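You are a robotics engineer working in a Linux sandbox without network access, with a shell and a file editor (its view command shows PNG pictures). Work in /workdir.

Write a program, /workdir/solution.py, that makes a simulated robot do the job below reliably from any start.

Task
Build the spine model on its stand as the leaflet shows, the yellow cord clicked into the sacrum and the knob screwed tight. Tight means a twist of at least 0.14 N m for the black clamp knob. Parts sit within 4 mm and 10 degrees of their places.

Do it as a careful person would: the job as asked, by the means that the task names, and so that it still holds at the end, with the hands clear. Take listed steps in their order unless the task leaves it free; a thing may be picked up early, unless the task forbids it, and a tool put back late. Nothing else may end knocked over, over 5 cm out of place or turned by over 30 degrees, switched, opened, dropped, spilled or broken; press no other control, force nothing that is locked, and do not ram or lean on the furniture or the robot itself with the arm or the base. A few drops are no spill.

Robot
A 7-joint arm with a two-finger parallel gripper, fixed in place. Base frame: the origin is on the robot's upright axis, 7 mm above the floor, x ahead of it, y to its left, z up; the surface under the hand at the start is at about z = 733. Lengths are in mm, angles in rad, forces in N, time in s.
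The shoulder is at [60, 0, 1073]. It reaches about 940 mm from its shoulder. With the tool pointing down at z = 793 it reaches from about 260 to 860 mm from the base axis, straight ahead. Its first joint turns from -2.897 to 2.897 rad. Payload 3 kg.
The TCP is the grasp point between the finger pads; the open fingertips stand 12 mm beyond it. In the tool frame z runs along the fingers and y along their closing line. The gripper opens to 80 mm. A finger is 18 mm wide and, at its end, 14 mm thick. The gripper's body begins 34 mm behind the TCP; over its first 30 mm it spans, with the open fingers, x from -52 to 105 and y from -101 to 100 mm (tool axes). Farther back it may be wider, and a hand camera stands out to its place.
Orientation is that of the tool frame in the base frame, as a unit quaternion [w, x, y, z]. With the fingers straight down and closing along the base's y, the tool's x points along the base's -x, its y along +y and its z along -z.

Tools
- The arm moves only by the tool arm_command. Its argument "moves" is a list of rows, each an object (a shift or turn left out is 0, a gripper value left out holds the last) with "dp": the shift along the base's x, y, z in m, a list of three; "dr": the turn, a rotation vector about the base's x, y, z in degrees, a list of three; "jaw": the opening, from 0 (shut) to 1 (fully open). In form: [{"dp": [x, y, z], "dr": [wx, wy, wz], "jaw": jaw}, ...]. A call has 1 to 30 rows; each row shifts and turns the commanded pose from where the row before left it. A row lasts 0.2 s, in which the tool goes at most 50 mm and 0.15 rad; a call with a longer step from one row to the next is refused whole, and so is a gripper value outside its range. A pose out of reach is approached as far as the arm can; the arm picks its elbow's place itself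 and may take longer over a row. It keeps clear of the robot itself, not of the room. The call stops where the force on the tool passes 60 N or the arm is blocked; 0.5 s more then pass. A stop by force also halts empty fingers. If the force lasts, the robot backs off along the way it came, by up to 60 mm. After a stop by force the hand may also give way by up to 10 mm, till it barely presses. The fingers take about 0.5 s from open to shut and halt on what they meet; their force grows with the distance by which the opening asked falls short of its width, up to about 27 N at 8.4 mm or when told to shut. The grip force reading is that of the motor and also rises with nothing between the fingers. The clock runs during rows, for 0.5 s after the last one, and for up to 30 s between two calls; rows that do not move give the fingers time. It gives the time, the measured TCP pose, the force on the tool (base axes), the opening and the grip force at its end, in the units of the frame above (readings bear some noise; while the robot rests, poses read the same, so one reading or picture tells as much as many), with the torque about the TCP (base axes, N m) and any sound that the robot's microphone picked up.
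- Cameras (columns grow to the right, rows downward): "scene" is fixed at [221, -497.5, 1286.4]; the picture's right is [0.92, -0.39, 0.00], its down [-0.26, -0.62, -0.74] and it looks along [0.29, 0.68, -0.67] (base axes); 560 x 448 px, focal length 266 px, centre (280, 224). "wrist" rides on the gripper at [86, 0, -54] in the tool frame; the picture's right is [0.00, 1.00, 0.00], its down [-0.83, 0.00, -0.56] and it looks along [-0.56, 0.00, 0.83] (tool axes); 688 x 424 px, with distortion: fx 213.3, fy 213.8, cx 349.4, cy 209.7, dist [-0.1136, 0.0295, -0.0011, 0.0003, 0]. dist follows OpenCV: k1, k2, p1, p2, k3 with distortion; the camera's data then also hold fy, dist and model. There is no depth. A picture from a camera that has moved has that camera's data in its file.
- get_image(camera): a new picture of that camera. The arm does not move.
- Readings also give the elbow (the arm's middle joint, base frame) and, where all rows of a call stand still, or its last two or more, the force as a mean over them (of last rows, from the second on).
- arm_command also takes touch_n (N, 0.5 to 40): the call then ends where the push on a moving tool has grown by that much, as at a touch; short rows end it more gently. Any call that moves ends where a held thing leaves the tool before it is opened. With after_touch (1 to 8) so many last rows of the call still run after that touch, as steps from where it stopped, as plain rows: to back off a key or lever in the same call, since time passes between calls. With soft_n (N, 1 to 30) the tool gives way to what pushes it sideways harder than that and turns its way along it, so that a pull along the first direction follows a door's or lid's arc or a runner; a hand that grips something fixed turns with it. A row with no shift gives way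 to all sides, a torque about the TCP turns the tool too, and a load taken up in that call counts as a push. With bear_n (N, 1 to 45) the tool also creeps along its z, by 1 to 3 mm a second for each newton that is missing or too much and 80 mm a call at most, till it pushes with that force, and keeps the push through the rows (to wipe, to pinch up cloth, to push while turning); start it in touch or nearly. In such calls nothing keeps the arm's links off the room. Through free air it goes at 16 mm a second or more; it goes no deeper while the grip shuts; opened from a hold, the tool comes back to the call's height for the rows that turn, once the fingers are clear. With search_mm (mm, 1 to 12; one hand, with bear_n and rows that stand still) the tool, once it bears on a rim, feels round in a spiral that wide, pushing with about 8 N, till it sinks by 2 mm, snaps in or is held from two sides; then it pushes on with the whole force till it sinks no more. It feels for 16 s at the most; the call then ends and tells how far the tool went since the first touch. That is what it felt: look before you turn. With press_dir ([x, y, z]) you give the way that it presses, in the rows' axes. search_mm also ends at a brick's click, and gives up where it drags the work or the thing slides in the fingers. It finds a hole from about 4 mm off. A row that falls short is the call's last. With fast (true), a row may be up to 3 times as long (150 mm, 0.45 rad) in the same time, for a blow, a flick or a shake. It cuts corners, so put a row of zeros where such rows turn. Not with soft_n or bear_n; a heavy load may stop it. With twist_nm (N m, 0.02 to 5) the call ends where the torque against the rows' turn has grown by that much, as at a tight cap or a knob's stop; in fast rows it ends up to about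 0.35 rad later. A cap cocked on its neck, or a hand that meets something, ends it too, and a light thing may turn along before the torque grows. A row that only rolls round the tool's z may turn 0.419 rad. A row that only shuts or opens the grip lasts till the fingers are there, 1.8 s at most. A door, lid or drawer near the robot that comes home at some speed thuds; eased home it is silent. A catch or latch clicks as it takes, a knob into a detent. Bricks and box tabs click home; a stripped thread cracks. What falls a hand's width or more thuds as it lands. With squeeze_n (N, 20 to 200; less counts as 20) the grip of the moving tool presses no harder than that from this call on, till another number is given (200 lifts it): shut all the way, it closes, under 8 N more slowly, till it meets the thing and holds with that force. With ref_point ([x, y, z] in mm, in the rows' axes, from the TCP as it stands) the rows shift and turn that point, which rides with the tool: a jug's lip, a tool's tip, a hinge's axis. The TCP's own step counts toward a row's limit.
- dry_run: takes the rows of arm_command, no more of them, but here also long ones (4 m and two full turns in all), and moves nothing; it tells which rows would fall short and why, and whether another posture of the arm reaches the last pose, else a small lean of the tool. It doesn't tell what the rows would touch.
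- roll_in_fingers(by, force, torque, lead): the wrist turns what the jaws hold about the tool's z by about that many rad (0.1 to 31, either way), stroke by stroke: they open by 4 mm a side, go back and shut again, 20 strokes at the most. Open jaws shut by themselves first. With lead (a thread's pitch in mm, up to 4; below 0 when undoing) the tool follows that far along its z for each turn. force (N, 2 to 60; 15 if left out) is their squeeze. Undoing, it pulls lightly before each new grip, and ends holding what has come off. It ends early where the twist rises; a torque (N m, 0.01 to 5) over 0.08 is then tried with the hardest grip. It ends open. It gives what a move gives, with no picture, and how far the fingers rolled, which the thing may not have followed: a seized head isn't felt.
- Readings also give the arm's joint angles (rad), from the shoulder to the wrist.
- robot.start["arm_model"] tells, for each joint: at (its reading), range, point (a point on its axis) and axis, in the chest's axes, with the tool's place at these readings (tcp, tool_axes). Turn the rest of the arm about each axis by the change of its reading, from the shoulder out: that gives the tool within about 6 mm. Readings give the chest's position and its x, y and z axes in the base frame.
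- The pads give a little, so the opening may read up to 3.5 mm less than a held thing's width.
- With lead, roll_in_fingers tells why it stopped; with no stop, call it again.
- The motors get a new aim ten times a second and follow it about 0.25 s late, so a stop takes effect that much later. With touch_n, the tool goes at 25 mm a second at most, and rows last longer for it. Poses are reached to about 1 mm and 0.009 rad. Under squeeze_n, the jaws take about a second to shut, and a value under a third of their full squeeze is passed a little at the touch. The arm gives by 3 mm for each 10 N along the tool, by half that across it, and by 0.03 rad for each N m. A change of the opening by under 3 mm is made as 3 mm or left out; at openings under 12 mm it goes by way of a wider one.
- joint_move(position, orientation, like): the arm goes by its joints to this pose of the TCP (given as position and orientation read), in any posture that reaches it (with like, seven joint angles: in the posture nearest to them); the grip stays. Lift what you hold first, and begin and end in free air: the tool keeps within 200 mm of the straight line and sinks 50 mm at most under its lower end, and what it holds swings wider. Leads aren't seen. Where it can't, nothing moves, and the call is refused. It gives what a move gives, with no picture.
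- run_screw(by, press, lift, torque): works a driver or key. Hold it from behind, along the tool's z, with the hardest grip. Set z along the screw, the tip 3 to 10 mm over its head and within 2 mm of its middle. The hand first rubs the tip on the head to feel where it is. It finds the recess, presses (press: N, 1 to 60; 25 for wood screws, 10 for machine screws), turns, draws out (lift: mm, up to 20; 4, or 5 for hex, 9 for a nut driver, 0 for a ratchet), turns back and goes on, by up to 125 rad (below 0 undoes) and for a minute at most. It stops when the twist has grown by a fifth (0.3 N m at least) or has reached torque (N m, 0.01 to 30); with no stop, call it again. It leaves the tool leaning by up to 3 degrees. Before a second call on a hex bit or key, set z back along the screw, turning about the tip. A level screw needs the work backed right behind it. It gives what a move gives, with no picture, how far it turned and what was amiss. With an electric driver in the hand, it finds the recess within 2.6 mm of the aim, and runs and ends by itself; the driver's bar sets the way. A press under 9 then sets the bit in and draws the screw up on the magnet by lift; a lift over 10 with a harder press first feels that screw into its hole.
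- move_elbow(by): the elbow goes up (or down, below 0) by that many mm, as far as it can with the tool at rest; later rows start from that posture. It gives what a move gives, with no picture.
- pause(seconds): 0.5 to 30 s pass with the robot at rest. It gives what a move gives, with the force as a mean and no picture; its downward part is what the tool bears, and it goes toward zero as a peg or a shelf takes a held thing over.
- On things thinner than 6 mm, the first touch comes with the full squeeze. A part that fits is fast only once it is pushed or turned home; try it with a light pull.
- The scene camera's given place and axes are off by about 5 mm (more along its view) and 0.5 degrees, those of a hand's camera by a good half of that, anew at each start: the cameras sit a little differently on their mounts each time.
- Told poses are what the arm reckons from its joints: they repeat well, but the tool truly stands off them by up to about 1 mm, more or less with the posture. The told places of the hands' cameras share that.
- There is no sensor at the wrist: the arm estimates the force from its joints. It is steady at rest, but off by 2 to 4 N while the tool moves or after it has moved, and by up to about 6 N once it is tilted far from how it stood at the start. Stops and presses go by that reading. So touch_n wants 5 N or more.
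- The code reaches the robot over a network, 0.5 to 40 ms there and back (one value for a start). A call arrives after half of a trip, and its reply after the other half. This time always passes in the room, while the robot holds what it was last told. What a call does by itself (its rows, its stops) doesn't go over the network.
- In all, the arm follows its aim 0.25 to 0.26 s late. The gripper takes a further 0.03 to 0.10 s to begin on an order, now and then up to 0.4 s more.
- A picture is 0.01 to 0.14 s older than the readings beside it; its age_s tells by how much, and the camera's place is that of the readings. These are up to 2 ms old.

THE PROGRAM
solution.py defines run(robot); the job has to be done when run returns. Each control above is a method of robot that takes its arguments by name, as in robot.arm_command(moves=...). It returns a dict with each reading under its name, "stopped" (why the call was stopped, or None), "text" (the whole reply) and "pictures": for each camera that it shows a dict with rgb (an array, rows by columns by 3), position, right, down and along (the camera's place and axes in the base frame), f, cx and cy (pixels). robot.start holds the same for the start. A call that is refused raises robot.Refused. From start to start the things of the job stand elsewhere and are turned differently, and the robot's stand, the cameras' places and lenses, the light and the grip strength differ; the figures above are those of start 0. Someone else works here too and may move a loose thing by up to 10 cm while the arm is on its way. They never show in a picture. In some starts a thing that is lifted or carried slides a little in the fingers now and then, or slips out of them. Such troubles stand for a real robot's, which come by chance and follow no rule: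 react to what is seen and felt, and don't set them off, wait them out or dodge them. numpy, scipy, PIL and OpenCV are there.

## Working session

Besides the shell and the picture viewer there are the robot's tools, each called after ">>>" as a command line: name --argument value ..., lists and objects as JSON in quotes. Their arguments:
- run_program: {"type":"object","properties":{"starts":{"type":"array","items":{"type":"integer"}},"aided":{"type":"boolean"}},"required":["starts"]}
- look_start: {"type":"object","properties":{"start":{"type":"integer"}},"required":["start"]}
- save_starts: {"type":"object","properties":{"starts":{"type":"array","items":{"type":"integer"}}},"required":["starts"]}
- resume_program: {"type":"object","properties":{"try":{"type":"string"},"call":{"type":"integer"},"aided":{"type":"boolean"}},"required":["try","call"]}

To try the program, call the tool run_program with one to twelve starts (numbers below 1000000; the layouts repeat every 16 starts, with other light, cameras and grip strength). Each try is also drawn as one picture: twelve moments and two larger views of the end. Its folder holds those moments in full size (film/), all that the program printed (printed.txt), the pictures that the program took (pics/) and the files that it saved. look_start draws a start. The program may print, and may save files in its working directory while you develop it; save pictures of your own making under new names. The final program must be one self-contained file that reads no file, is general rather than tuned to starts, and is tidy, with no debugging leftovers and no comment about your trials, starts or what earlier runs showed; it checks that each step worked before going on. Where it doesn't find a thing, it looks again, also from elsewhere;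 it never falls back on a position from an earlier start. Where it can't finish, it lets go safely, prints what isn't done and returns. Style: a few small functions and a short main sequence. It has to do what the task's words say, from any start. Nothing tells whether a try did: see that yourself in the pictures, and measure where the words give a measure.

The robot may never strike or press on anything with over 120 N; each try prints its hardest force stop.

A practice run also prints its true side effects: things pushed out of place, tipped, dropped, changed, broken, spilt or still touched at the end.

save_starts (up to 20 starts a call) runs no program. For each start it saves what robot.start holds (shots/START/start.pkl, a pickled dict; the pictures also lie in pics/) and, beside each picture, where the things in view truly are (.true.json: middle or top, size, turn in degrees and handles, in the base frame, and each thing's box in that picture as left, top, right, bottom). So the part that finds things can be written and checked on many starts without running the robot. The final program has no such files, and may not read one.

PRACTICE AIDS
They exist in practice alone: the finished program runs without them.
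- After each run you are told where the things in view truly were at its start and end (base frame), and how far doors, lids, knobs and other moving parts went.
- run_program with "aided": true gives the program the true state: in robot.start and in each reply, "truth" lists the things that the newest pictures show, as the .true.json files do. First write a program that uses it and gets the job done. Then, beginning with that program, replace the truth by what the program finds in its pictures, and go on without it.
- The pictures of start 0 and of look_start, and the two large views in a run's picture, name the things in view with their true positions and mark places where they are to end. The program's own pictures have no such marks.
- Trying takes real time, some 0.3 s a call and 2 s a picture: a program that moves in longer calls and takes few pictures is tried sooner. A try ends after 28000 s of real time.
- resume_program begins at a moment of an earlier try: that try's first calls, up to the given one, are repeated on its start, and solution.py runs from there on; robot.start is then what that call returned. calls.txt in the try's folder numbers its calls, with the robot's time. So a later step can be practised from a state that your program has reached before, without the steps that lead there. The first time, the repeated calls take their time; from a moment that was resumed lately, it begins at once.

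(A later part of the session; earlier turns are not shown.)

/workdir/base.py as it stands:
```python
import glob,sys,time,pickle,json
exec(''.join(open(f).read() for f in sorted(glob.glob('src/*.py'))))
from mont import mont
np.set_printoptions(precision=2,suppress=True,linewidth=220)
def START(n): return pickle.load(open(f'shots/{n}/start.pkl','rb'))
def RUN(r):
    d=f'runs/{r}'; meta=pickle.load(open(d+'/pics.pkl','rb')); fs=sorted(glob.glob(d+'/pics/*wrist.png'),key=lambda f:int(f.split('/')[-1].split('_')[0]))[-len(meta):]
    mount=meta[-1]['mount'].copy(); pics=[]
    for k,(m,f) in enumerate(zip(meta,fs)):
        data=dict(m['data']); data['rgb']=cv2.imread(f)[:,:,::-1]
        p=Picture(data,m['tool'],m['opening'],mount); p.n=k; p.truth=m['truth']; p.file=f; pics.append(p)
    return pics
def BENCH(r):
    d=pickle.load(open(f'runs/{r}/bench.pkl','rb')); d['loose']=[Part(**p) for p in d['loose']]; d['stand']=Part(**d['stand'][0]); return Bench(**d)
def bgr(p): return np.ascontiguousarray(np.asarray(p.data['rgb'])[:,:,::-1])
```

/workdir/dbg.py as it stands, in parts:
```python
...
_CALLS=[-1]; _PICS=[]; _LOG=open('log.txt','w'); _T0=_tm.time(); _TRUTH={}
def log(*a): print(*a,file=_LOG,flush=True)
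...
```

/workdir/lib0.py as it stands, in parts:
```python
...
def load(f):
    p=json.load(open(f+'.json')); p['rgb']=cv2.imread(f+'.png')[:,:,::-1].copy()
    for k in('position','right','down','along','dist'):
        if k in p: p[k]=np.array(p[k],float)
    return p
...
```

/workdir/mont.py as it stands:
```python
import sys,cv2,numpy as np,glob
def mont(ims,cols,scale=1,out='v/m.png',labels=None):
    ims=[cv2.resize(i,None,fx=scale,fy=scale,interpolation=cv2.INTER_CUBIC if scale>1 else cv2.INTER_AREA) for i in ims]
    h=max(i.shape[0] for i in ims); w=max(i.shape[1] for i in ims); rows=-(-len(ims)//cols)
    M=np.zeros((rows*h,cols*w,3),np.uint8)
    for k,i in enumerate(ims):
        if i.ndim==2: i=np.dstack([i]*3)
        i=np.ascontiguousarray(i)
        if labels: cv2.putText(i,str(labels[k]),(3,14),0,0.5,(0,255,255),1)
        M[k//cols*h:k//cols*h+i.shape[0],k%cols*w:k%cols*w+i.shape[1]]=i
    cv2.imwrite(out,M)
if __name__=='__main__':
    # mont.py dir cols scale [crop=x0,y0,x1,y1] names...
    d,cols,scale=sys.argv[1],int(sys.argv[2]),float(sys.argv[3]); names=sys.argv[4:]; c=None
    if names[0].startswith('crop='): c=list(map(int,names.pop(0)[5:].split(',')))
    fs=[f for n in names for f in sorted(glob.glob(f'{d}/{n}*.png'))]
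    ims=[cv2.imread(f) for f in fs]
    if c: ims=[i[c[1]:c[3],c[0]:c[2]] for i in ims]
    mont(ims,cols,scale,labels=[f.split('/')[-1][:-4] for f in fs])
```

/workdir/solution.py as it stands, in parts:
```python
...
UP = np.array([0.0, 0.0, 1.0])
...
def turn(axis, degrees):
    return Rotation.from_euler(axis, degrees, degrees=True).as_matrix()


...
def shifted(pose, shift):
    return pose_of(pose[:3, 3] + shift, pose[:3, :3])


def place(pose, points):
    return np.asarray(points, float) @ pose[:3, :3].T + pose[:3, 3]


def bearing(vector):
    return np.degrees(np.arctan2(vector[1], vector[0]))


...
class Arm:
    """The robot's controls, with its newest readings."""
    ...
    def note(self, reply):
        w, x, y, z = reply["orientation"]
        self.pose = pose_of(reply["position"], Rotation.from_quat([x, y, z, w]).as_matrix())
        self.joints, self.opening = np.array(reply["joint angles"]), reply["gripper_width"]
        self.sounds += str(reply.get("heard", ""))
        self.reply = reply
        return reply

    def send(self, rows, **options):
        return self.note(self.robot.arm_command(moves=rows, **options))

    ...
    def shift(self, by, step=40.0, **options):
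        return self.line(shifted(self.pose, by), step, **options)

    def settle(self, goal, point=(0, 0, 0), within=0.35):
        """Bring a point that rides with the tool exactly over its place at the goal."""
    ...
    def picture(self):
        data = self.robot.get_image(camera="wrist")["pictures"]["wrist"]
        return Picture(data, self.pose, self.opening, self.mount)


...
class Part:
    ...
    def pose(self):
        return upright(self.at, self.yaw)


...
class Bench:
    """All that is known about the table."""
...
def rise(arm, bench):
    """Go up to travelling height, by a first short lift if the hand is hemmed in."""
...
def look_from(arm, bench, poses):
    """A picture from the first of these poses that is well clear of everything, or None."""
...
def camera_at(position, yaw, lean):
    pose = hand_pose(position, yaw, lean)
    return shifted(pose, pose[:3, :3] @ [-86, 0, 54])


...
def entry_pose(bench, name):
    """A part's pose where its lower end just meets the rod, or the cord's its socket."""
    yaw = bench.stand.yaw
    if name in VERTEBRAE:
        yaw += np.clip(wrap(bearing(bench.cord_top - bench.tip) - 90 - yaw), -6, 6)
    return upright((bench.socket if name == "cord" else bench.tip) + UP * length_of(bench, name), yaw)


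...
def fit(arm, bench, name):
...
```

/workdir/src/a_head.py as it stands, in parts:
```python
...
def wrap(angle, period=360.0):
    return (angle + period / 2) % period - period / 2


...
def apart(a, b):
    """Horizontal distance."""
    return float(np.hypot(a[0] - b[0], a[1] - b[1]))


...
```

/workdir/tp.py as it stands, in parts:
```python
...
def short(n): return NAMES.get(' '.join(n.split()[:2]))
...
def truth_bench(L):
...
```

```bash
cd /workdir && cat > lg.sh <<'E'
#!/bin/bash
# lg.sh run [regex]
grep -v '^   ' runs/$1/log.txt | grep -E "${2:-.}" | sed -E 's/Part\(name=//g; s/np.float64//g; s/at=array//g; s/array//g; s/([0-9]\.[0-9]{2})[0-9]+/\1/g; s/ +/ /g; s/[()]//g'
E
chmod +x lg.sh; ./lg.sh 012_start13 '^(rod|cord|socket|enter|thread|grip|disc|[0-9])'; tail -3 runs/012_start13/calls.txt
```

```text
743.19 0.94 'stand', [634.14, 151.66, 758.37], yaw=291.33
disc 'grey disc', [ 646.45, -356.57, 748.14], yaw=76.56 [ 646.66 -356.45 749.12 77.45 0.95] 0.94
739.65 0.94 'stand', [638.72, 154.12, 754.8 ], yaw=290.91 [ 1.14 -0.01 1.08] [-0.38 -0.12 0.5 ]
rod [638.65 154.31 754.8 290.63 0.95] [ 638.65 154.31 1017.93] [ 639.83 153.69 1023.93 0. 0. ] 0.87
grip sacrum 55.1 55.11 [-0.04 10.93 -8.66]
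enter sacrum [0. 0. 0.] 7.6 [2.0, 2.0, -2.3]
thread sacrum -0.2 [2.7, 2.7, -0.8]
socket [665.17 163.23 803.47] [[664.73, 162.51, 803.47], [664.55, 162.43, 803.47], [664.69, 162.68, 803.47], [664.43, 163.07, 803.47]]
cord [ 736. -123. 972.83] [ 741.21 -123.88 974.08] [0.43 0.36] 0.95
grip cord 9.4 9.66 [ -0. 0.29 -16.78]
enter cord [0. 0. 0.] 8.3 [-0.9, 2.3, -1.5]
cord [664.6 162.67 998.79] [664.78 162.79 999.04] [ 0.29 -0.92] 0.85
grip grey disc 30.6 31.71 [ 0.13 -0. 4.87]
enter grey disc [0. 0. 0.] 7.9 [-1.6, 1.2, -1.1]
thread grey disc -0.4 [-1.5, 1.4, -0.9]
grip L5 50.8 52.40 [ 0. -0.2 -8.02]
enter L5 [0. 0. 0.] 8.4 [-0.2, 0.6, -1.4]
thread L5 0.8 [-0.7, 0.6, -1.6]
grip red disc 31.0 31.71 [-0.63 -0. 5.47]
enter red disc [0. 0. 0.] 7.8 [-0.9, 1.3, -0.4]
thread red disc -0.3 [-0.2, -0.1, -1.3]
grip L4 48.2 49.89 [-0. -0.02 -7.58]
enter L4 [0. 0. 0.] 8.0 [-1.7, 0.3, 0.9]
thread L4 0.2 [-0.6, 0.8, -0.8]
grip grey disc 30.6 31.71 [ 0.02 -0. 4.14]
enter grey disc [0. 0. 0.] 7.9 [-0.2, 1.7, 0.6]
thread grey disc 0.6 [-0.5, 0.5, -0.5]
grip L3 45.7 47.37 [-0. 0.74 -7.88]
enter L3 [0. 0. 0.] 8.0 [-0.5, 0.6, 0.3]
thread L3 -0.5 [0.0, 1.6, -2.1]
grip grey disc 30.6 31.71 [-0.53 -0. 5.29]
enter grey disc [0. 0. 0.] 7.6 [0.4, 1.1, -0.5]
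thread grey disc -0.1 [-0.8, 0.7, -0.3]
grip L2 43.2 44.86 [ 0. -0.9 -7.57]
enter L2 [0. 0. 0.] 8.8 [-0.1, 0.1, -1.1]
thread L2 0.7 [-0.8, 0.6, -0.6]
grip grey disc 30.6 31.71 [-0.11 0. 4.23]
enter grey disc [0. 0. 0.] 8.2 [-0.2, 1.1, -0.5]
thread grey disc -0.2 [0.1, 0.2, -0.9]
grip L1 40.7 42.35 [ 0. 0.19 -8.22]
enter L1 [0. 0. 0.] 8.7 [-0.9, 1.2, -0.1]
thread L1 -0.0 [-1.4, 0.7, -0.9]
grip grey disc 30.6 31.71 [ 0.51 -0. 4.76]
enter grey disc [0. 0. 0.] 8.7 [-0.9, 0.9, 0.0]
thread grey disc -0.3 [-0.9, 1.0, -1.2]
grip T12 38.2 39.83 [-0. -0.24 -8.02]
enter T12 [0. 0. 0.] 7.8 [-2.0, 1.4, -0.6]
thread T12 0.2 [0.4, 0.9, -0.2]
510 645.5 s arm_command
511 647.0 s arm_command
512 647.0 s get_image
```

View /workdir/runs/012_start13/film.png

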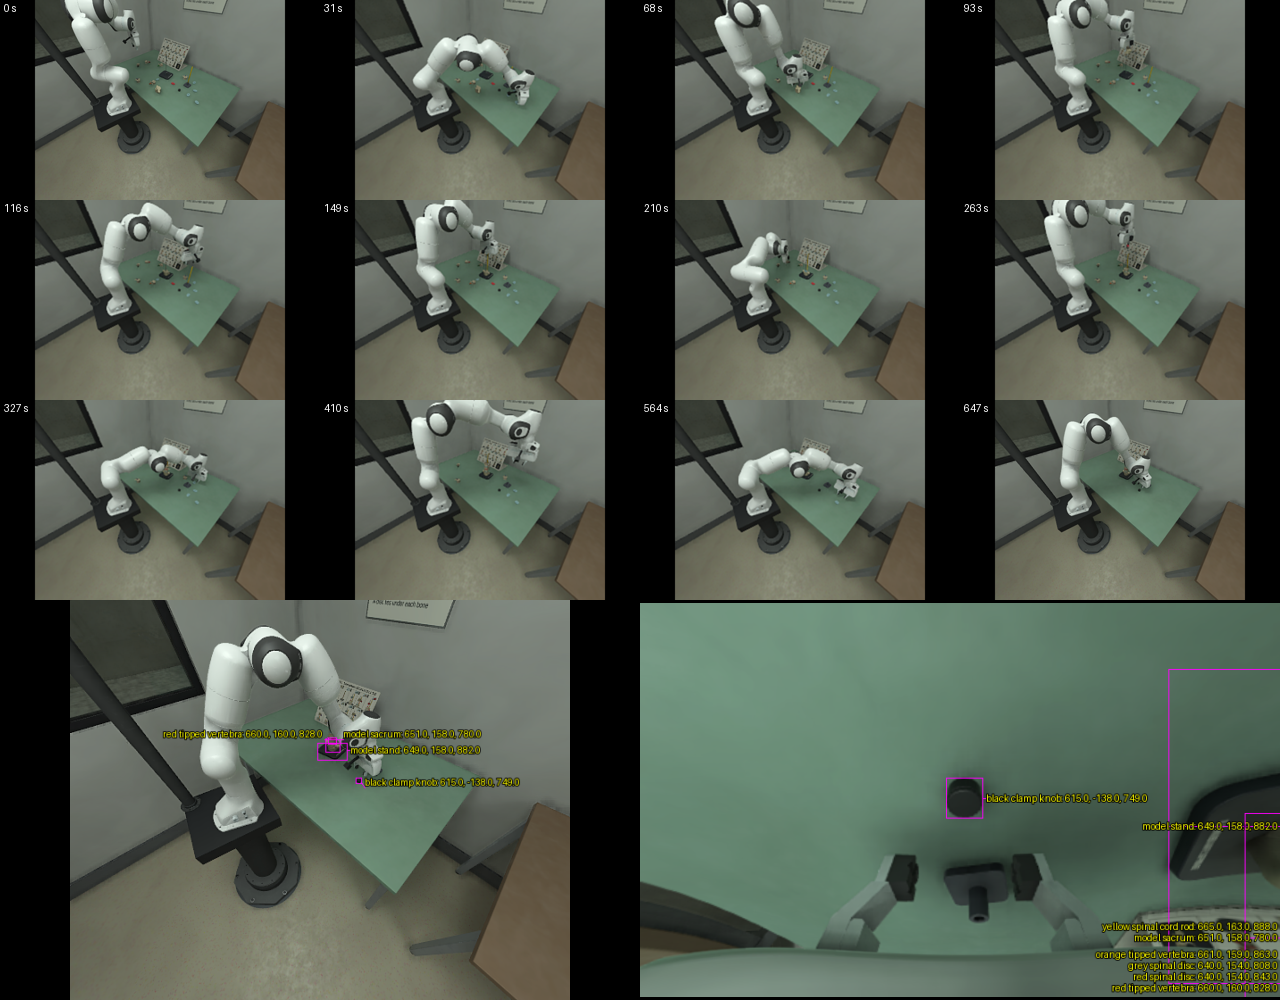

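```bash
cd /workdir && cat > ty.py <<'E'
from tp import *
def table(r,every=True):
    meta=pickle.load(open(f'runs/{r}/pics.pkl','rb')); last=None; known={}
    for k,m in enumerate(meta):
        T=m['truth'] or []; st=[t for t in T if t['name']=='model stand']
        if not st: continue
        st=st[0]
        for t in T:
            n=short(t['name'])
            if n and n not in('stand','cord') and apart(t['centre'],st['centre'])<30 and t['foot_top_z'][0]<st['foot_top_z'][1]-5:
                known[round((t['foot_top_z'][0]-st['foot_top_z'][0])/(st['size'][2]/294)/18+0.05)]=n[:2]+':%d'%wrap(t['yaw']-st['yaw'],180 if 'disc' in n else 360)+('t%d'%t['tilt'] if t['tilt'] else '')
        s=' '.join(known[i] for i in sorted(known))
        if s!=last and every: print(k,s)
        last=s
    if not every: print(r,last)
if __name__=='__main__':
    for r in sys.argv[1:]: table(r,len(sys.argv)==2)
E
python ty.py 012_start13; ./lg.sh 012_start13 knob
```

```text
0 
21 sa:-1
38 sa:-1 gr:-1
43 sa:0 L5:-1
48 sa:0 L5:-1 re:3
53 sa:0 L5:-1 L4:0
58 sa:0 L5:-1 L4:0 gr:0
63 sa:0 L5:-3 L4:-8 L3:5
68 sa:0 L5:-3 L4:-8 L3:5 gr:-1
73 sa:0 L5:-3 L4:-8 L3:5 L2:0
78 sa:0 L5:-3 L4:-8 L3:5 L2:0 gr:-1
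88 sa:0 L5:-3 L4:-8 L3:5 L2:0 gr:-1 gr:0
93 sa:0 L5:-3 L4:-8 L3:5 L2:0 gr:-1 T1:-1
look_at 'knob', [ 609.62, -139.33, 760.27], yaw=0.0 'knob', [ 613.88, -138.42, 760.27], yaw=0.0
still 'knob', [ 613.88, -138.42, 760.27], yaw=0.0 None
```

```bash
cd /workdir && sed -i "s#round((t\['foot_top_z'\]\[0\]-st\['foot_top_z'\]\[0\])/(st\['size'\]\[2\]/294)/18+0.05)#np.abs((t['foot_top_z'][0]-st['foot_top_z'][0])/(st['size'][2]/294)-np.cumsum([16,50]+[10,26]*6)).argmin()#" ty.py && python ty.py 012_start13; awk '/pic 6[1-3]/||/L3/{p=1} /pic 64/{p=0} p' runs/012_start13/log.txt | tail -16 | cut -c1-200; python - <<'E'
from base import *
ps=RUN('012_start13'); mont([bgr(ps[k])[0:330,200:500] for k in (38,43,53,58,62,63,93,95)],4,1.15,labels=(38,43,53,58,62,63,93,95))
E
```

```text
0 
21 sa:-1
38 sa:-1 gr:-1
43 sa:0 gr:-5 L5:-1
48 sa:0 gr:-5 L5:-1 re:3
53 sa:0 gr:-5 L5:-1 re:3 L4:0
58 sa:0 gr:-5 L5:-1 re:3 L4:0 gr:0
63 sa:0 gr:-6 L5:-3 re:0 L4:-8 gr:-7 L3:5
68 sa:0 gr:-6 L5:-3 re:0 L4:-8 gr:-7 L3:5 gr:-1
73 sa:0 gr:-6 L5:-3 re:0 L4:-8 gr:-7 L3:5 gr:-1 L2:0
78 sa:0 gr:-6 L5:-3 re:0 L4:-8 gr:-7 L3:5 gr:-1 L2:0 gr:-1
83 sa:0 gr:-6 L5:-3 re:0 L4:-8 gr:-7 L3:5 gr:-1 L2:0 gr:-1 L1:-1
88 sa:0 gr:-6 L5:-3 re:0 L4:-8 gr:-7 L3:5 gr:-1 L2:0 gr:-1 L1:-1 gr:0
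93 sa:0 gr:-6 L5:-3 re:0 L4:-8 gr:-7 L3:5 gr:-1 L2:0 gr:-1 L1:-1 gr:0 T1:-1
   > 294 387.9 (340) [640.5, 153.8, 1094.4] F [0.5, 1.2, -1.5] Mz 0.06 w 45.7 q [ 0.18  0.14  0.08  1.83 -0.02  1.17 -3.22] 
   > 295 388.7 (341) [639.3, 153.5, 1062.2] F [0.4, 1.7, -1.5] Mz 0.28 w 45.7 q [ 0.18  0.16  0.09  1.88 -0.01  1.1  -3.23] 
   pic 62
   > 297 389.5 (343) [640.4, 154.3, 1045.6] F [-0.3, 1.6, -0.3] Mz 0.18 w 45.7 q [ 0.18  0.18  0.09  1.9  -0.02  1.06 -3.22] 
   > 298 390.3 (343) [640.4, 154.1, 1044.7] F [-0.4, 1.4, -0.5] Mz 0.22 w 45.7 q [ 0.18  0.18  0.09  1.9  -0.02  1.06 -3.22] 
   > 299 392.4 (346) [640.7, 153.5, 1033.2] F [-0.5, 0.6, 0.3] Mz 0.22 w 45.7 q [ 0.26  0.19  0.    1.92 -0.    1.03 -3.23] 
enter L3 [0. 0. 0.] 8.0 [-0.5, 0.6, 0.3]
   > 300 395.4 (349) [640.9, 153.6, 998.0] F [0.0, 1.6, -2.1] Mz 0.18 w 45.7 q [ 0.26  0.23  0.    1.96 -0.    0.95 -3.23] 
thread L3 -0.5 [0.0, 1.6, -2.1]
   > 301 396.1 (351) [640.9, 153.7, 998.0] F [0.0, 1.6, -2.0] Mz 0.17 w 57.6 q [ 0.26  0.23  0.    1.96 -0.    0.95 -3.23] {'heard': 'thud'}
   > 302 397.4 (352) [640.3, 153.3, 1046.6] F [-0.8, 0.8, -1.8] Mz 0.08 w 57.6 q [ 0.25  0.18  0.01  1.9  -0.    1.06 -3.23] 
   pic 63
STEP 8 call 303
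   > 304 398.3 (353) [640.0, 153.2, 1080.3] F [-0.7, 1.3, -1.0] Mz 0.04 w 57.6 q [ 0.25  0.15  0.01  1.85 -0.    1.15 -3.23] 
   > 305 400.0 (354) [588.1, -219.0, 1081.3] F [-1.7, 1.3, -2.0] Mz -0.05 w 57.6 q [-0.34 -0.09 -0.05  2.26 -0.01  0.62 -3.14] 
   > 306 402.1 (355) [589.8, -216.5, 797.9] F [-0.2, 0.3, -0.1] Mz 0.08 w 57.6 q [-0.38  0.52 -0.    2.33  0.02 -0.05 -3.16] 
```

View /workdir/v/m.png

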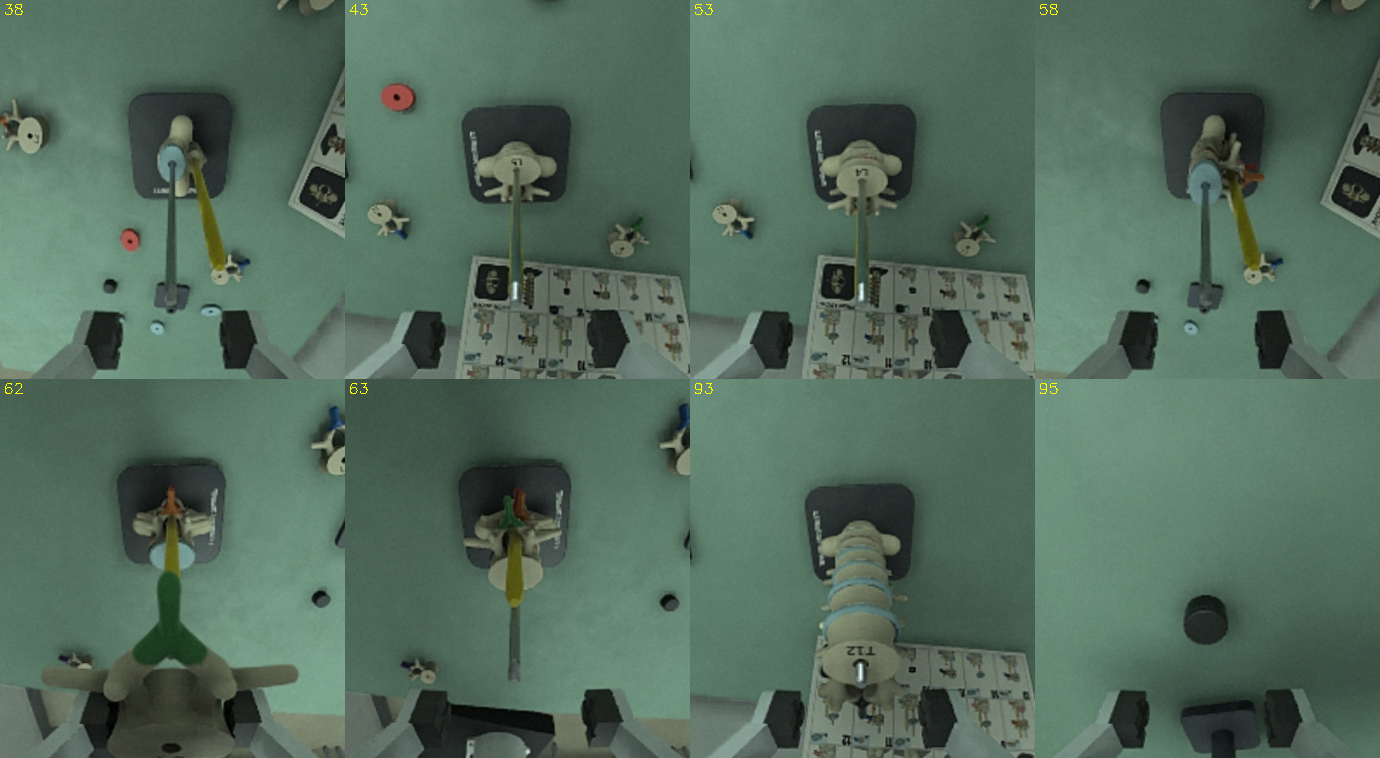

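```bash
cd /workdir && cat >> dbg.py <<'E'
def restore(robot,run,call):
    arm=Arm(robot); d,m=_pk.load(open(f'/workdir/runs/{run}/state{call}.pkl','rb')); arm.mount[:]=m; _CALLS[0]=call
    d['loose']=[Part(**p) for p in d['loose']]; d['stand']=Part(**d['stand'][0]); return arm,Bench(**d)
E
ls runs/012_start13/state*; cat > x8.py <<'E'
def still_there(*a): return True
def run(robot):
    arm,bench=restore(robot,'012_start13',506)
    rise(arm,bench)
    for yaw,z in ((0,900),(180,900)):
        y=bench.stand.yaw+yaw
        p=look_from(arm,bench,[camera_at(np.append(place(bench.stand.pose,[0,30,0])[:2],z+dz)+turn('z',y)@[-d,0,0],y,l) for dz in (0,40) for d in (165,190) for l in (-50,-35,-25)])
    fit(arm,bench,'knob'); rise(arm,bench)
E
grep STEP runs/012_start13/log.txt | tail -1; cat src/*.py dbg.py x8.py > solution.py
```

```text
runs/012_start13/state118.pkl
runs/012_start13/state146.pkl
runs/012_start13/state177.pkl
runs/012_start13/state208.pkl
runs/012_start13/state243.pkl
runs/012_start13/state272.pkl
runs/012_start13/state303.pkl
runs/012_start13/state339.pkl
runs/012_start13/state372.pkl
runs/012_start13/state39.pkl
runs/012_start13/state406.pkl
runs/012_start13/state439.pkl
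runs/012_start13/state472.pkl
runs/012_start13/state505.pkl
runs/012_start13/state77.pkl
STEP 14 call 505
```

```bash
cd /workdir && sed -i 's/,506)/,505)/' x8.py && cat src/*.py dbg.py x8.py > solution.py; sed -n '504,507p' runs/012_start13/calls.txt
```

```text
504 639.9 s arm_command
505 639.9 s get_image
506 640.7 s arm_command
507 642.3 s joint_move
```

>>> resume_program --try "012_start13" --call 505 --aided true

```text
start 13: the program crashed; ended at 789 s after 156 calls; force stops 0; side effects: lum knob is still touched; picture: runs/013_start13/film.png
truly, at the start (base frame, mm): model stand middle [649.0, 158.0, 882.0], turned -69.0 degrees; model sacrum middle [418.0, -27.0, 764.0], turned 71.0 degrees; grey spinal disc middle [518.0, 142.0, 745.0], turned 8.0 degrees; red tipped vertebra middle [601.0, 551.0, 755.0], turned -130.0 degrees; red spinal disc middle [625.0, -17.0, 745.0], turned 112.0 degrees; orange tipped vertebra middle [428.0, 114.0, 755.0], turned 85.0 degrees; grey spinal disc middle [838.0, -134.0, 745.0], turned 20.0 degrees; green tipped vertebra middle [706.0, 382.0, 755.0], turned 81.0 degrees; grey spinal disc middle [647.0, -240.0, 745.0], turned 26.0 degrees; blue tipped vertebra middle [815.0, -6.0, 755.0], turned -45.0 degrees; grey spinal disc middle [647.0, -356.0, 745.0], turned 78.0 degrees; purple tipped vertebra middle [312.0, 250.0, 755.0], turned -2.0 degrees; grey spinal disc middle [748.0, -234.0, 745.0], turned 123.0 degrees; black tipped vertebra middle [445.0, 537.0, 755.0], turned 149.0 degrees; yellow spinal cord rod middle [742.0, -123.0, 863.0], turned 12.0 degrees; black clamp knob middle [615.0, -138.0, 749.0], turned -77.0 degrees
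truly, at the end (base frame, mm): model stand middle [648.0, 158.0, 882.0], turned -69.0 degrees; model sacrum middle [651.0, 158.0, 780.0], turned -69.0 degrees; red tipped vertebra middle [660.0, 161.0, 828.0], turned -72.0 degrees; orange tipped vertebra middle [660.0, 159.0, 863.0], turned -77.0 degrees; green tipped vertebra middle [659.0, 163.0, 898.0], turned -64.0 degrees; grey spinal disc middle [640.0, 154.0, 913.0], turned -69.0 degrees; blue tipped vertebra middle [661.0, 162.0, 932.0], turned -71.0 degrees; grey spinal disc middle [639.0, 154.0, 982.0], turned -71.0 degrees; purple tipped vertebra middle [661.0, 161.0, 967.0], turned -70.0 degrees; grey spinal disc middle [640.0, 154.0, 947.0], turned -69.0 degrees; black tipped vertebra middle [660.0, 161.0, 1002.0], turned -71.0 degrees; yellow spinal cord rod middle [665.0, 163.0, 888.0], turned -55.0 degrees; black clamp knob middle [641.0, 154.0, 1033.0], turned -146.0 degrees; spine model leaflet middle [894.0, 366.0, 872.0], turned -78.0 degrees
Traceback (most recent call last):
  File "solution.py", line 1346, in run
    fit(arm,bench,'knob'); rise(arm,bench)
    ~~~^^^^^^^^^^^^^^^^^^
  File "solution.py", line 1304, in fit
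    {"cord": plug_cord, "knob": screw_knob}.get(name, thread)(arm, bench, hold)
    ~~~~~~~~~~~~~~~~~~~~~~~~~~~~~~~~~~~~~~~~~~~~~~~~~~~~~~~~~^^^^^^^^^^^^^^^^^^
  File "solution.py", line 1268, in screw_knob
    enter(arm, bench, hold, 8)
    ~~~~~^^^^^^^^^^^^^^^^^^^^^
  File "solution.py", line 1244, in enter
    raise Trouble(f"the {hold.part.name} did not go on")
<run_path>.Trouble: the knob did not go on
```

```bash
cd /workdir && ./lg.sh 013_start13 | head -12; python - <<'E'
from base import *
ps=RUN('013_start13'); print(len(ps)); mont([cv2.flip(bgr(p),-1)[40:,200:500] for p in ps],5,1)
E
```

```text
look_at 'knob', [ 609.62, -139.33, 760.27], yaw=0.0 'knob', [ 614.14, -138.43, 760.27], yaw=0.0
grip knob 25.9 27.07 [-0.04 0. -0.97]
enter knob [0. 0. 0.] -2.2 [-0.8, 0.2, -0.3]
enter knob [1.2 0. 0. ] -2.9 [-1.7, 0.9, -0.5]
enter knob [0.6 1.04 0. ] -2.9 [-1.9, -0.4, -0.8]
enter knob [-0.6 1.04 0. ] -2.3 [-0.5, 0.1, -0.1]
enter knob [-1.2 0. 0. ] 1.5 [2.3, 0.1, 1.8]
enter knob [-0.6 -1.04 0. ] 1.4 [-0.3, 1.3, 0.9]
enter knob [ 0.6 -1.04 0. ] -2.7 [-0.1, 0.9, -1.2]
enter knob [2.4 0. 0. ] -3.9 [-1.5, 0.6, 1.3]
enter knob [2.08 1.2 0. ] -3.7 [0.0, 1.0, 0.0]
enter knob [1.2 2.08 0. ] -3.6 [-2.8, -1.5, 0.3]
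6
```

View /workdir/v/m.png

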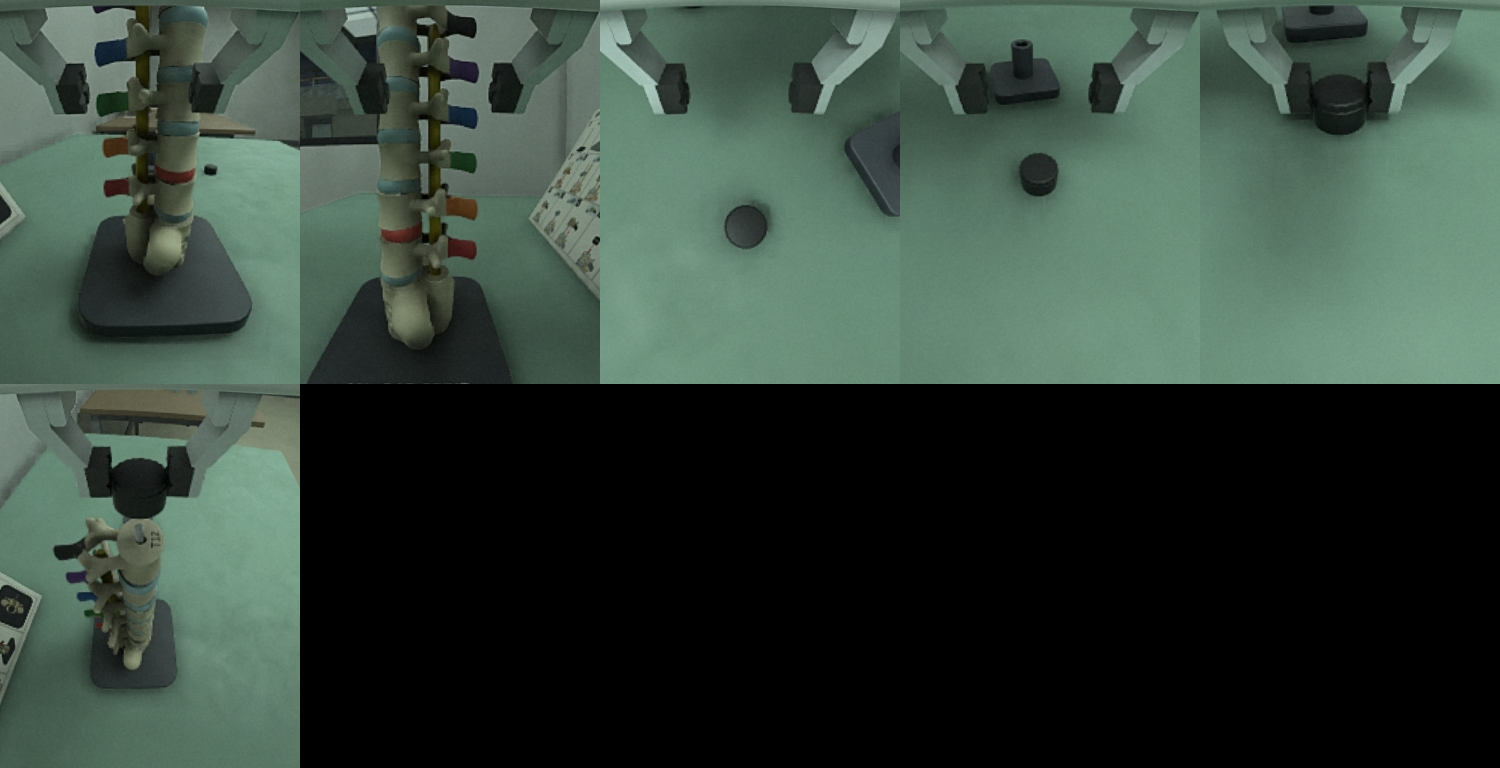

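```bash
cd /workdir && grep -B9 -m5 'enter knob' runs/013_start13/log.txt | sed -E 's/q \[[^]]*\]//' | cut -c1-200 | head -40; python - <<'E'
from base import *
ps=RUN('013_start13'); mont([cv2.flip(bgr(p),-1)[40:300,250:420] for p in ps[:2]]+[cv2.flip(bgr(ps[5]),-1)[40:300,250:420]],5,2.8)
for p in ps[3:]: print([t for t in p.truth if 'knob' in t['name']])
E
```

```text
   > 534 678.9 (474) [639.7, 153.8, 1062.8] F [-0.8, 0.5, -1.3] Mz 0.16 w 25.9  
   pic 5
   > 536 679.6 (477) [639.7, 154.5, 1043.0] F [0.9, 1.1, -0.4] Mz 0.05 w 25.9  
   > 537 680.4 (478) [640.6, 152.7, 1044.5] F [0.3, 0.8, -0.8] Mz -0.01 w 25.9  
   > 538 681.1 (479) [639.9, 154.5, 1043.3] F [-0.4, 0.2, -0.7] Mz 0.04 w 25.9  
   > 539 681.9 (479) [639.3, 153.6, 1044.4] F [-1.2, 0.3, -0.4] Mz -0.03 w 25.9  
   > 540 682.6 (480) [639.8, 153.2, 1043.9] F [-1.5, 0.5, -0.4] Mz 0.05 w 25.9  
   > 541 683.3 (481) [640.8, 153.9, 1043.9] F [-0.9, 0.4, -0.8] Mz 0.07 w 25.9  
   > 542 684.9 (491) [640.5, 154.1, 1042.6] F [-0.8, 0.2, -0.3] Mz 0.13 w 25.9  {'stopped in row 5': 'the force on the tool changed by as much as was asked; the commanded p'}
enter knob [0. 0. 0.] -2.2 [-0.8, 0.2, -0.3]
   > 543 685.6 (499) [640.6, 154.1, 1043.6] F [-0.2, 0.7, -1.2] Mz 0.08 w 25.9  
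   > 544 686.4 (499) [640.4, 154.2, 1043.7] F [-0.1, 1.1, -1.1] Mz 0.1 w 25.9  
   > 545 687.1 (500) [641.3, 153.7, 1043.4] F [-0.6, 0.9, -0.4] Mz 0.12 w 25.9  
   > 546 687.8 (501) [641.4, 153.5, 1044.5] F [-0.8, 0.4, -0.3] Mz 0.11 w 25.9  
   > 547 688.6 (502) [640.3, 154.2, 1043.5] F [-0.3, 0.7, -0.4] Mz 0.14 w 25.9  
   > 548 689.3 (502) [641.2, 153.5, 1044.1] F [-0.4, 1.2, -0.7] Mz 0.09 w 25.9  
   > 549 690.0 (503) [641.2, 153.5, 1044.1] F [-0.4, 1.1, -0.7] Mz 0.09 w 25.9  
   > 550 691.6 (512) [641.0, 153.8, 1043.3] F [-1.7, 0.9, -0.5] Mz 0.09 w 25.9  {'stopped in row 5': 'the force on the tool changed by as much as was asked; the commanded p'}
enter knob [1.2 0.  0. ] -2.9 [-1.7, 0.9, -0.5]
   > 551 692.4 (519) [641.0, 153.8, 1043.2] F [-0.6, 1.1, -1.8] Mz 0.09 w 25.9  
   > 552 693.1 (525) [640.3, 154.2, 1044.2] F [-0.8, 0.7, -0.8] Mz 0.15 w 25.9  
   > 553 693.9 (528) [640.8, 154.8, 1043.3] F [-0.7, -0.6, 0.0] Mz 0.15 w 25.9  
   > 554 694.6 (533) [639.9, 155.5, 1044.2] F [-0.1, 1.4, -1.8] Mz 0.06 w 25.9  
   > 555 695.3 (534) [640.7, 155.0, 1044.2] F [-0.7, 0.6, -1.3] Mz 0.03 w 25.9  
   > 556 696.1 (535) [640.1, 154.0, 1043.1] F [-1.0, 0.0, -1.6] Mz 0.11 w 25.9  
   > 557 696.8 (535) [640.6, 154.8, 1044.2] F [-1.5, 0.5, -1.8] Mz 0.05 w 25.9  
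   > 558 698.4 (544) [640.6, 154.9, 1043.3] F [-1.9, -0.4, -0.8] Mz 0.1 w 25.9  {'stopped in row 5': 'the force on the tool changed by as much as was asked; the commanded p'}
enter knob [0.6  1.04 0.  ] -2.9 [-1.9, -0.4, -0.8]
   > 559 699.1 (553) [640.7, 154.9, 1043.3] F [-1.7, -0.6, -1.3] Mz 0.1 w 25.9  
   > 560 699.9 (555) [639.2, 155.0, 1043.8] F [-0.3, -0.8, -1.3] Mz 0.04 w 25.9  
   > 561 701.5 (568) [639.7, 154.5, 1042.7] F [-0.5, 0.1, -0.1] Mz 0.06 w 25.9  {'stopped in row 6': 'the force on the tool changed by as much as was asked; the commanded p'}
enter knob [-0.6   1.04  0.  ] -2.3 [-0.5, 0.1, -0.1]
   > 562 702.3 (574) [639.0, 154.7, 1043.2] F [0.9, -1.3, 0.3] Mz 0.09 w 25.9  
   > 563 703.0 (579) [638.5, 153.9, 1044.2] F [-0.4, 1.1, -0.4] Mz 0.03 w 25.9  
   > 564 705.0 (601) [639.7, 153.7, 1038.9] F [2.3, 0.1, 1.8] Mz 0.2 w 25.9  {'stopped in row 7': 'the force on the tool changed by as much as was asked; the commanded p'}
enter knob [-1.2  0.   0. ] 1.5 [2.3, 0.1, 1.8]
[{'name': 'black clamp knob', 'centre': [615.0, -138.0, 749.0], 'size': [27.0, 27.0, 17.0], 'yaw': -77.0, 'tilt': 0, 'foot_top_z': [740.0, 757.0]}]
[{'name': 'black clamp knob', 'centre': [615.0, -137.0, 749.0], 'size': [27.0, 27.0, 17.0], 'yaw': -78.0, 'tilt': 0, 'foot_top_z': [740.0, 757.0]}]
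[{'name': 'black clamp knob', 'centre': [640.0, 154.0, 1052.0], 'size': [27.0, 27.0, 17.0], 'yaw': -147.0, 'tilt': 0, 'foot_top_z': [1043.0, 1060.0]}]
```

View /workdir/v/m.png

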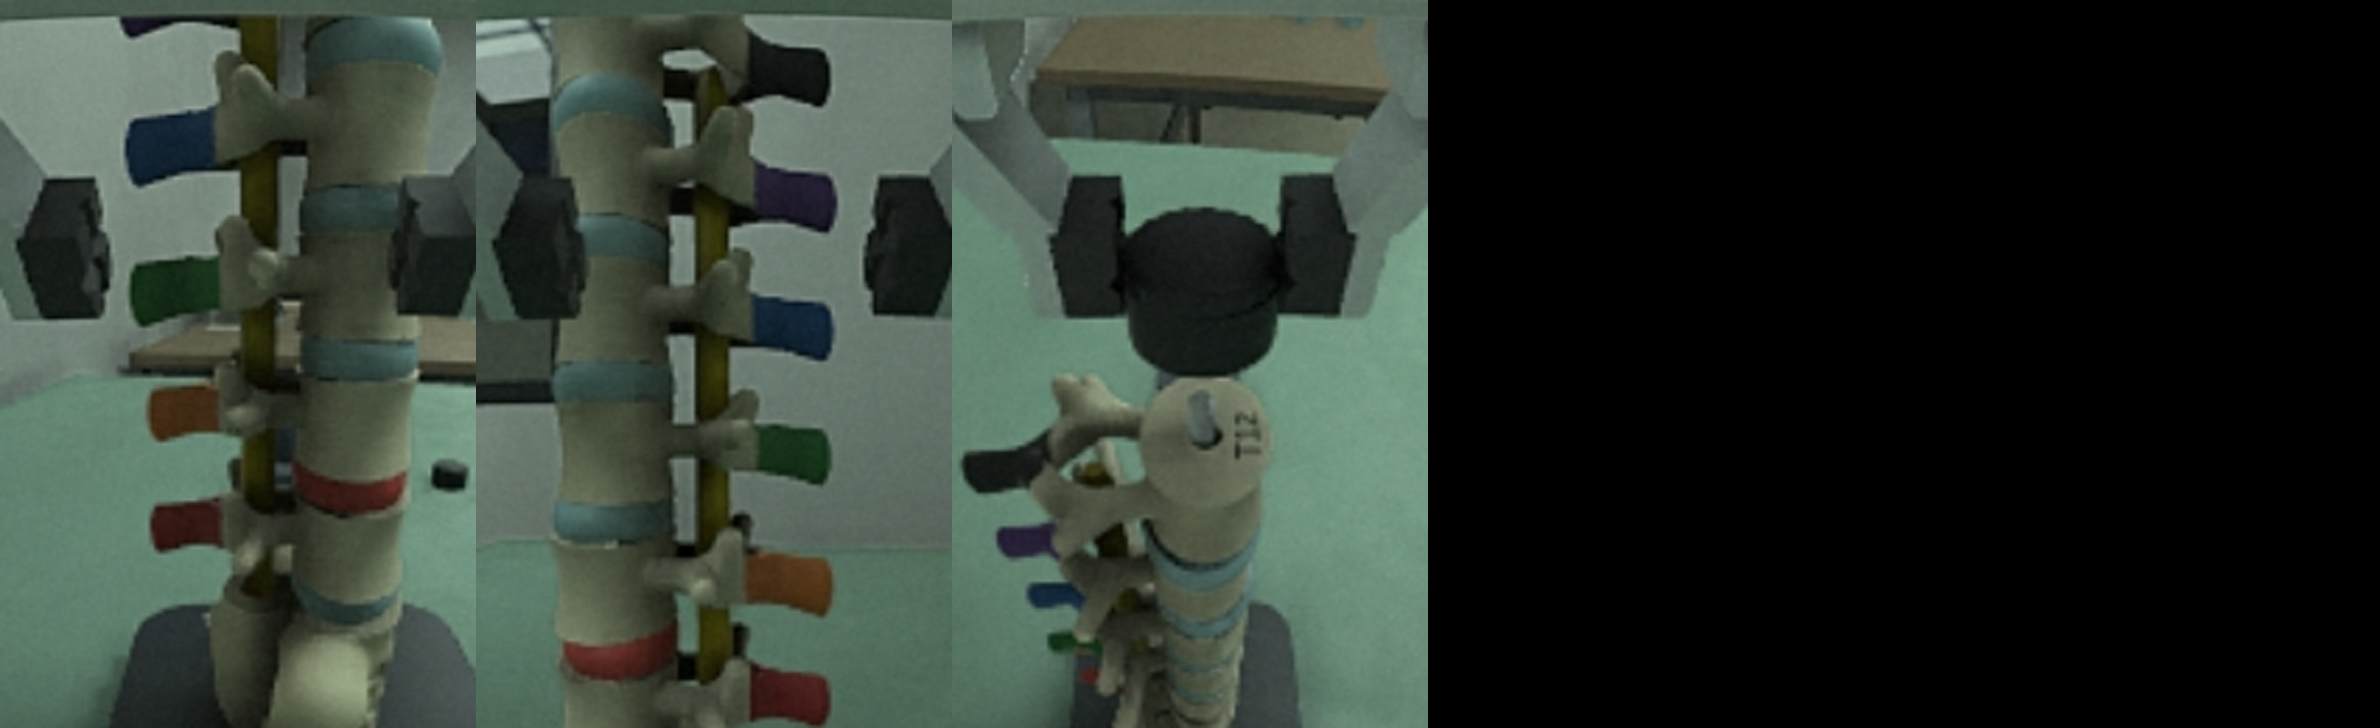

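```bash
cd /workdir && cat > x8.py <<'E'
def still_there(*a): return True
def screw_knob(arm, bench, hold):
    goal = entry_pose(bench, "knob") @ hold.grip
    arm.settle(shifted(goal, UP * 3))
    arm.shift(UP*-10,1.5,touch_n=8); log(arm.reply['text'][:700], goal[2,3]-arm.pose[2,3])
    arm.send([{}]*3, bear_n=8, search_mm=3); log(arm.reply['text'][:900], goal[2,3]-arm.pose[2,3])
    arm.picture()
    for _ in range(4):
        reply = arm.note(arm.robot.roll_in_fingers(by=12, force=20, torque=0.2, lead=1.0))
        log({k:v for k,v in reply.items() if isinstance(v,str) and k!='text'}, goal[2,3]-arm.pose[2,3]); arm.picture()
        if 'twist' in reply["text"] or 'tight' in reply['text']: break
    arm.load = []
def run(robot):
    arm,bench=restore(robot,'012_start13',505)
    fit(arm,bench,'knob'); rise(arm,bench)
E
cat src/*.py dbg.py x8.py > solution.py; python - <<'E'
from tp import *
for L in range(16):
    b=truth_bench(L); v=b.tip-[60,0,0]; print(L,round(np.hypot(*v[:2])),round(wrap(b.stand.yaw+90-bearing(v))),end=' | ')
E
```

```text
0 431 -147 | 1 664 -23 | 2 629 -88 | 3 771 -10 | 4 632 -18 | 5 642 26 | 6 615 -117 | 7 624 -166 | 8 573 178 | 9 488 82 | 10 440 -165 | 11 591 -110 | 12 584 88 | 13 600 6 | 14 717 82 | 15 596 161 | 
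```

>>> resume_program --try "012_start13" --call 505 --aided true

```text
start 13: the program ran to its end; ended at 852 s after 42 calls; force stops 0; side effects: none; picture: runs/014_start13/film.png
truly, at the start (base frame, mm): model stand middle [649.0, 158.0, 882.0], turned -69.0 degrees; model sacrum middle [418.0, -27.0, 764.0], turned 71.0 degrees; grey spinal disc middle [518.0, 142.0, 745.0], turned 8.0 degrees; red tipped vertebra middle [601.0, 551.0, 755.0], turned -130.0 degrees; red spinal disc middle [625.0, -17.0, 745.0], turned 112.0 degrees; orange tipped vertebra middle [428.0, 114.0, 755.0], turned 85.0 degrees; grey spinal disc middle [838.0, -134.0, 745.0], turned 20.0 degrees; green tipped vertebra middle [706.0, 382.0, 755.0], turned 81.0 degrees; grey spinal disc middle [647.0, -240.0, 745.0], turned 26.0 degrees; blue tipped vertebra middle [815.0, -6.0, 755.0], turned -45.0 degrees; grey spinal disc middle [647.0, -356.0, 745.0], turned 78.0 degrees; purple tipped vertebra middle [312.0, 250.0, 755.0], turned -2.0 degrees; grey spinal disc middle [748.0, -234.0, 745.0], turned 123.0 degrees; black tipped vertebra middle [445.0, 537.0, 755.0], turned 149.0 degrees; yellow spinal cord rod middle [742.0, -123.0, 863.0], turned 12.0 degrees; black clamp knob middle [615.0, -138.0, 749.0], turned -77.0 degrees
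truly, at the end (base frame, mm): model stand middle [649.0, 158.0, 882.0], turned -69.0 degrees; model sacrum middle [651.0, 158.0, 780.0], turned -69.0 degrees; red tipped vertebra middle [660.0, 161.0, 828.0], turned -71.0 degrees; orange tipped vertebra middle [661.0, 161.0, 863.0], turned -76.0 degrees; grey spinal disc middle [640.0, 155.0, 878.0], turned -75.0 degrees; green tipped vertebra middle [660.0, 165.0, 898.0], turned -62.0 degrees; grey spinal disc middle [640.0, 154.0, 913.0], turned -68.0 degrees; blue tipped vertebra middle [660.0, 163.0, 932.0], turned -67.0 degrees; grey spinal disc middle [640.0, 154.0, 982.0], turned -69.0 degrees; purple tipped vertebra middle [660.0, 163.0, 967.0], turned -68.0 degrees; grey spinal disc middle [640.0, 155.0, 947.0], turned -69.0 degrees; black tipped vertebra middle [660.0, 163.0, 1002.0], turned -66.0 degrees; yellow spinal cord rod middle [665.0, 163.0, 888.0], turned -55.0 degrees; black clamp knob middle [640.0, 154.0, 1022.0], turned 122.0 degrees
```

```bash
cd /workdir; tail -n +28 runs/014_start13/log.txt | sed -E 's/q \[[^]]*\]//' | grep -v -E '^(position|orientation|gripper|finger_|joint|elbow|chest|time)' | cut -c1-420
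```

```text
   > 530 668.8 (21) [640.3, 153.8, 1091.8] F [-0.5, -0.7, -2.3] Mz 0.0 w 25.9  
   > 531 669.5 (22) [640.1, 153.6, 1062.5] F [-0.6, 0.2, -0.2] Mz 0.12 w 25.9  
   pic 3
   > 533 670.3 (25) [640.0, 153.0, 1043.3] F [-0.5, 1.6, -0.5] Mz 0.24 w 25.9  
   > 534 671.8 (41) [639.8, 153.4, 1038.9] F [0.6, 1.8, -0.8] Mz 0.18 w 25.9  {'stopped in row 4': 'the force on the tool changed by as much as was asked; the commanded p'}
force: [0.6, 1.8, -0.8]
moment: [-0.14, -0.05, 0.18]
stopped in row 4: the force on the tool changed by as much as was asked; the commanded pose now lies on the row's line, as far along as the tool got 1.560211133211169
   > 535 688.9 (249) [640.4, 153.7, 1039.0] F [-5.4, 1.9, 8.2] Mz 0.03 w 25.9  {'the tool went since the first touch': [0.6, 0.2, 0.1]}
force: [-5.4, 1.9, 8.2]
mean force: [-1.54, -0.53, 7.14]
moment: [0.1, 0.01, 0.03]
the tool went since the first touch: [0.6, 0.2, 0.1]
   pic 4
   > 537 734.3 (573) [639.5, 153.6, 1037.1] F [-0.4, -1.5, -0.3] Mz 0.11 w 41.0  {'fingers rolled': 12.008, 'strokes': 5}
{} 3.360211133211351
   pic 5
   > 539 780.0 (866) [638.9, 153.1, 1035.3] F [-0.8, 1.5, -1.3] Mz 0.1 w 40.7  {'fingers rolled': 12.008, 'strokes': 5}
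{} 5.160211133211305
   pic 6
   > 541 826.4 (1210) [639.8, 153.5, 1033.3] F [-0.2, 0.1, -2.0] Mz 0.18 w 41.0  {'fingers rolled': 12.008, 'strokes': 5}
{} 7.160211133211305
   pic 7
   > 543 849.2 (1407) [639.8, 153.5, 1032.2] F [-0.7, -0.2, -0.4] Mz -0.03 w 40.3  {'fingers rolled': 3.334, 'strokes': 4}
{'stopped': 'the twist at the wrist rose to the torque asked for'} 8.260211133211214
   pic 8
   > 545 850.0 (1408) [639.6, 153.6, 1046.6] F [1.6, 0.6, -2.2] Mz -0.02 w 40.3  
   pic 9
   > 547 851.8 (1410) [596.7, -34.0, 1081.2] F [-1.8, 1.6, -0.4] Mz 0.07 w 40.3  
```

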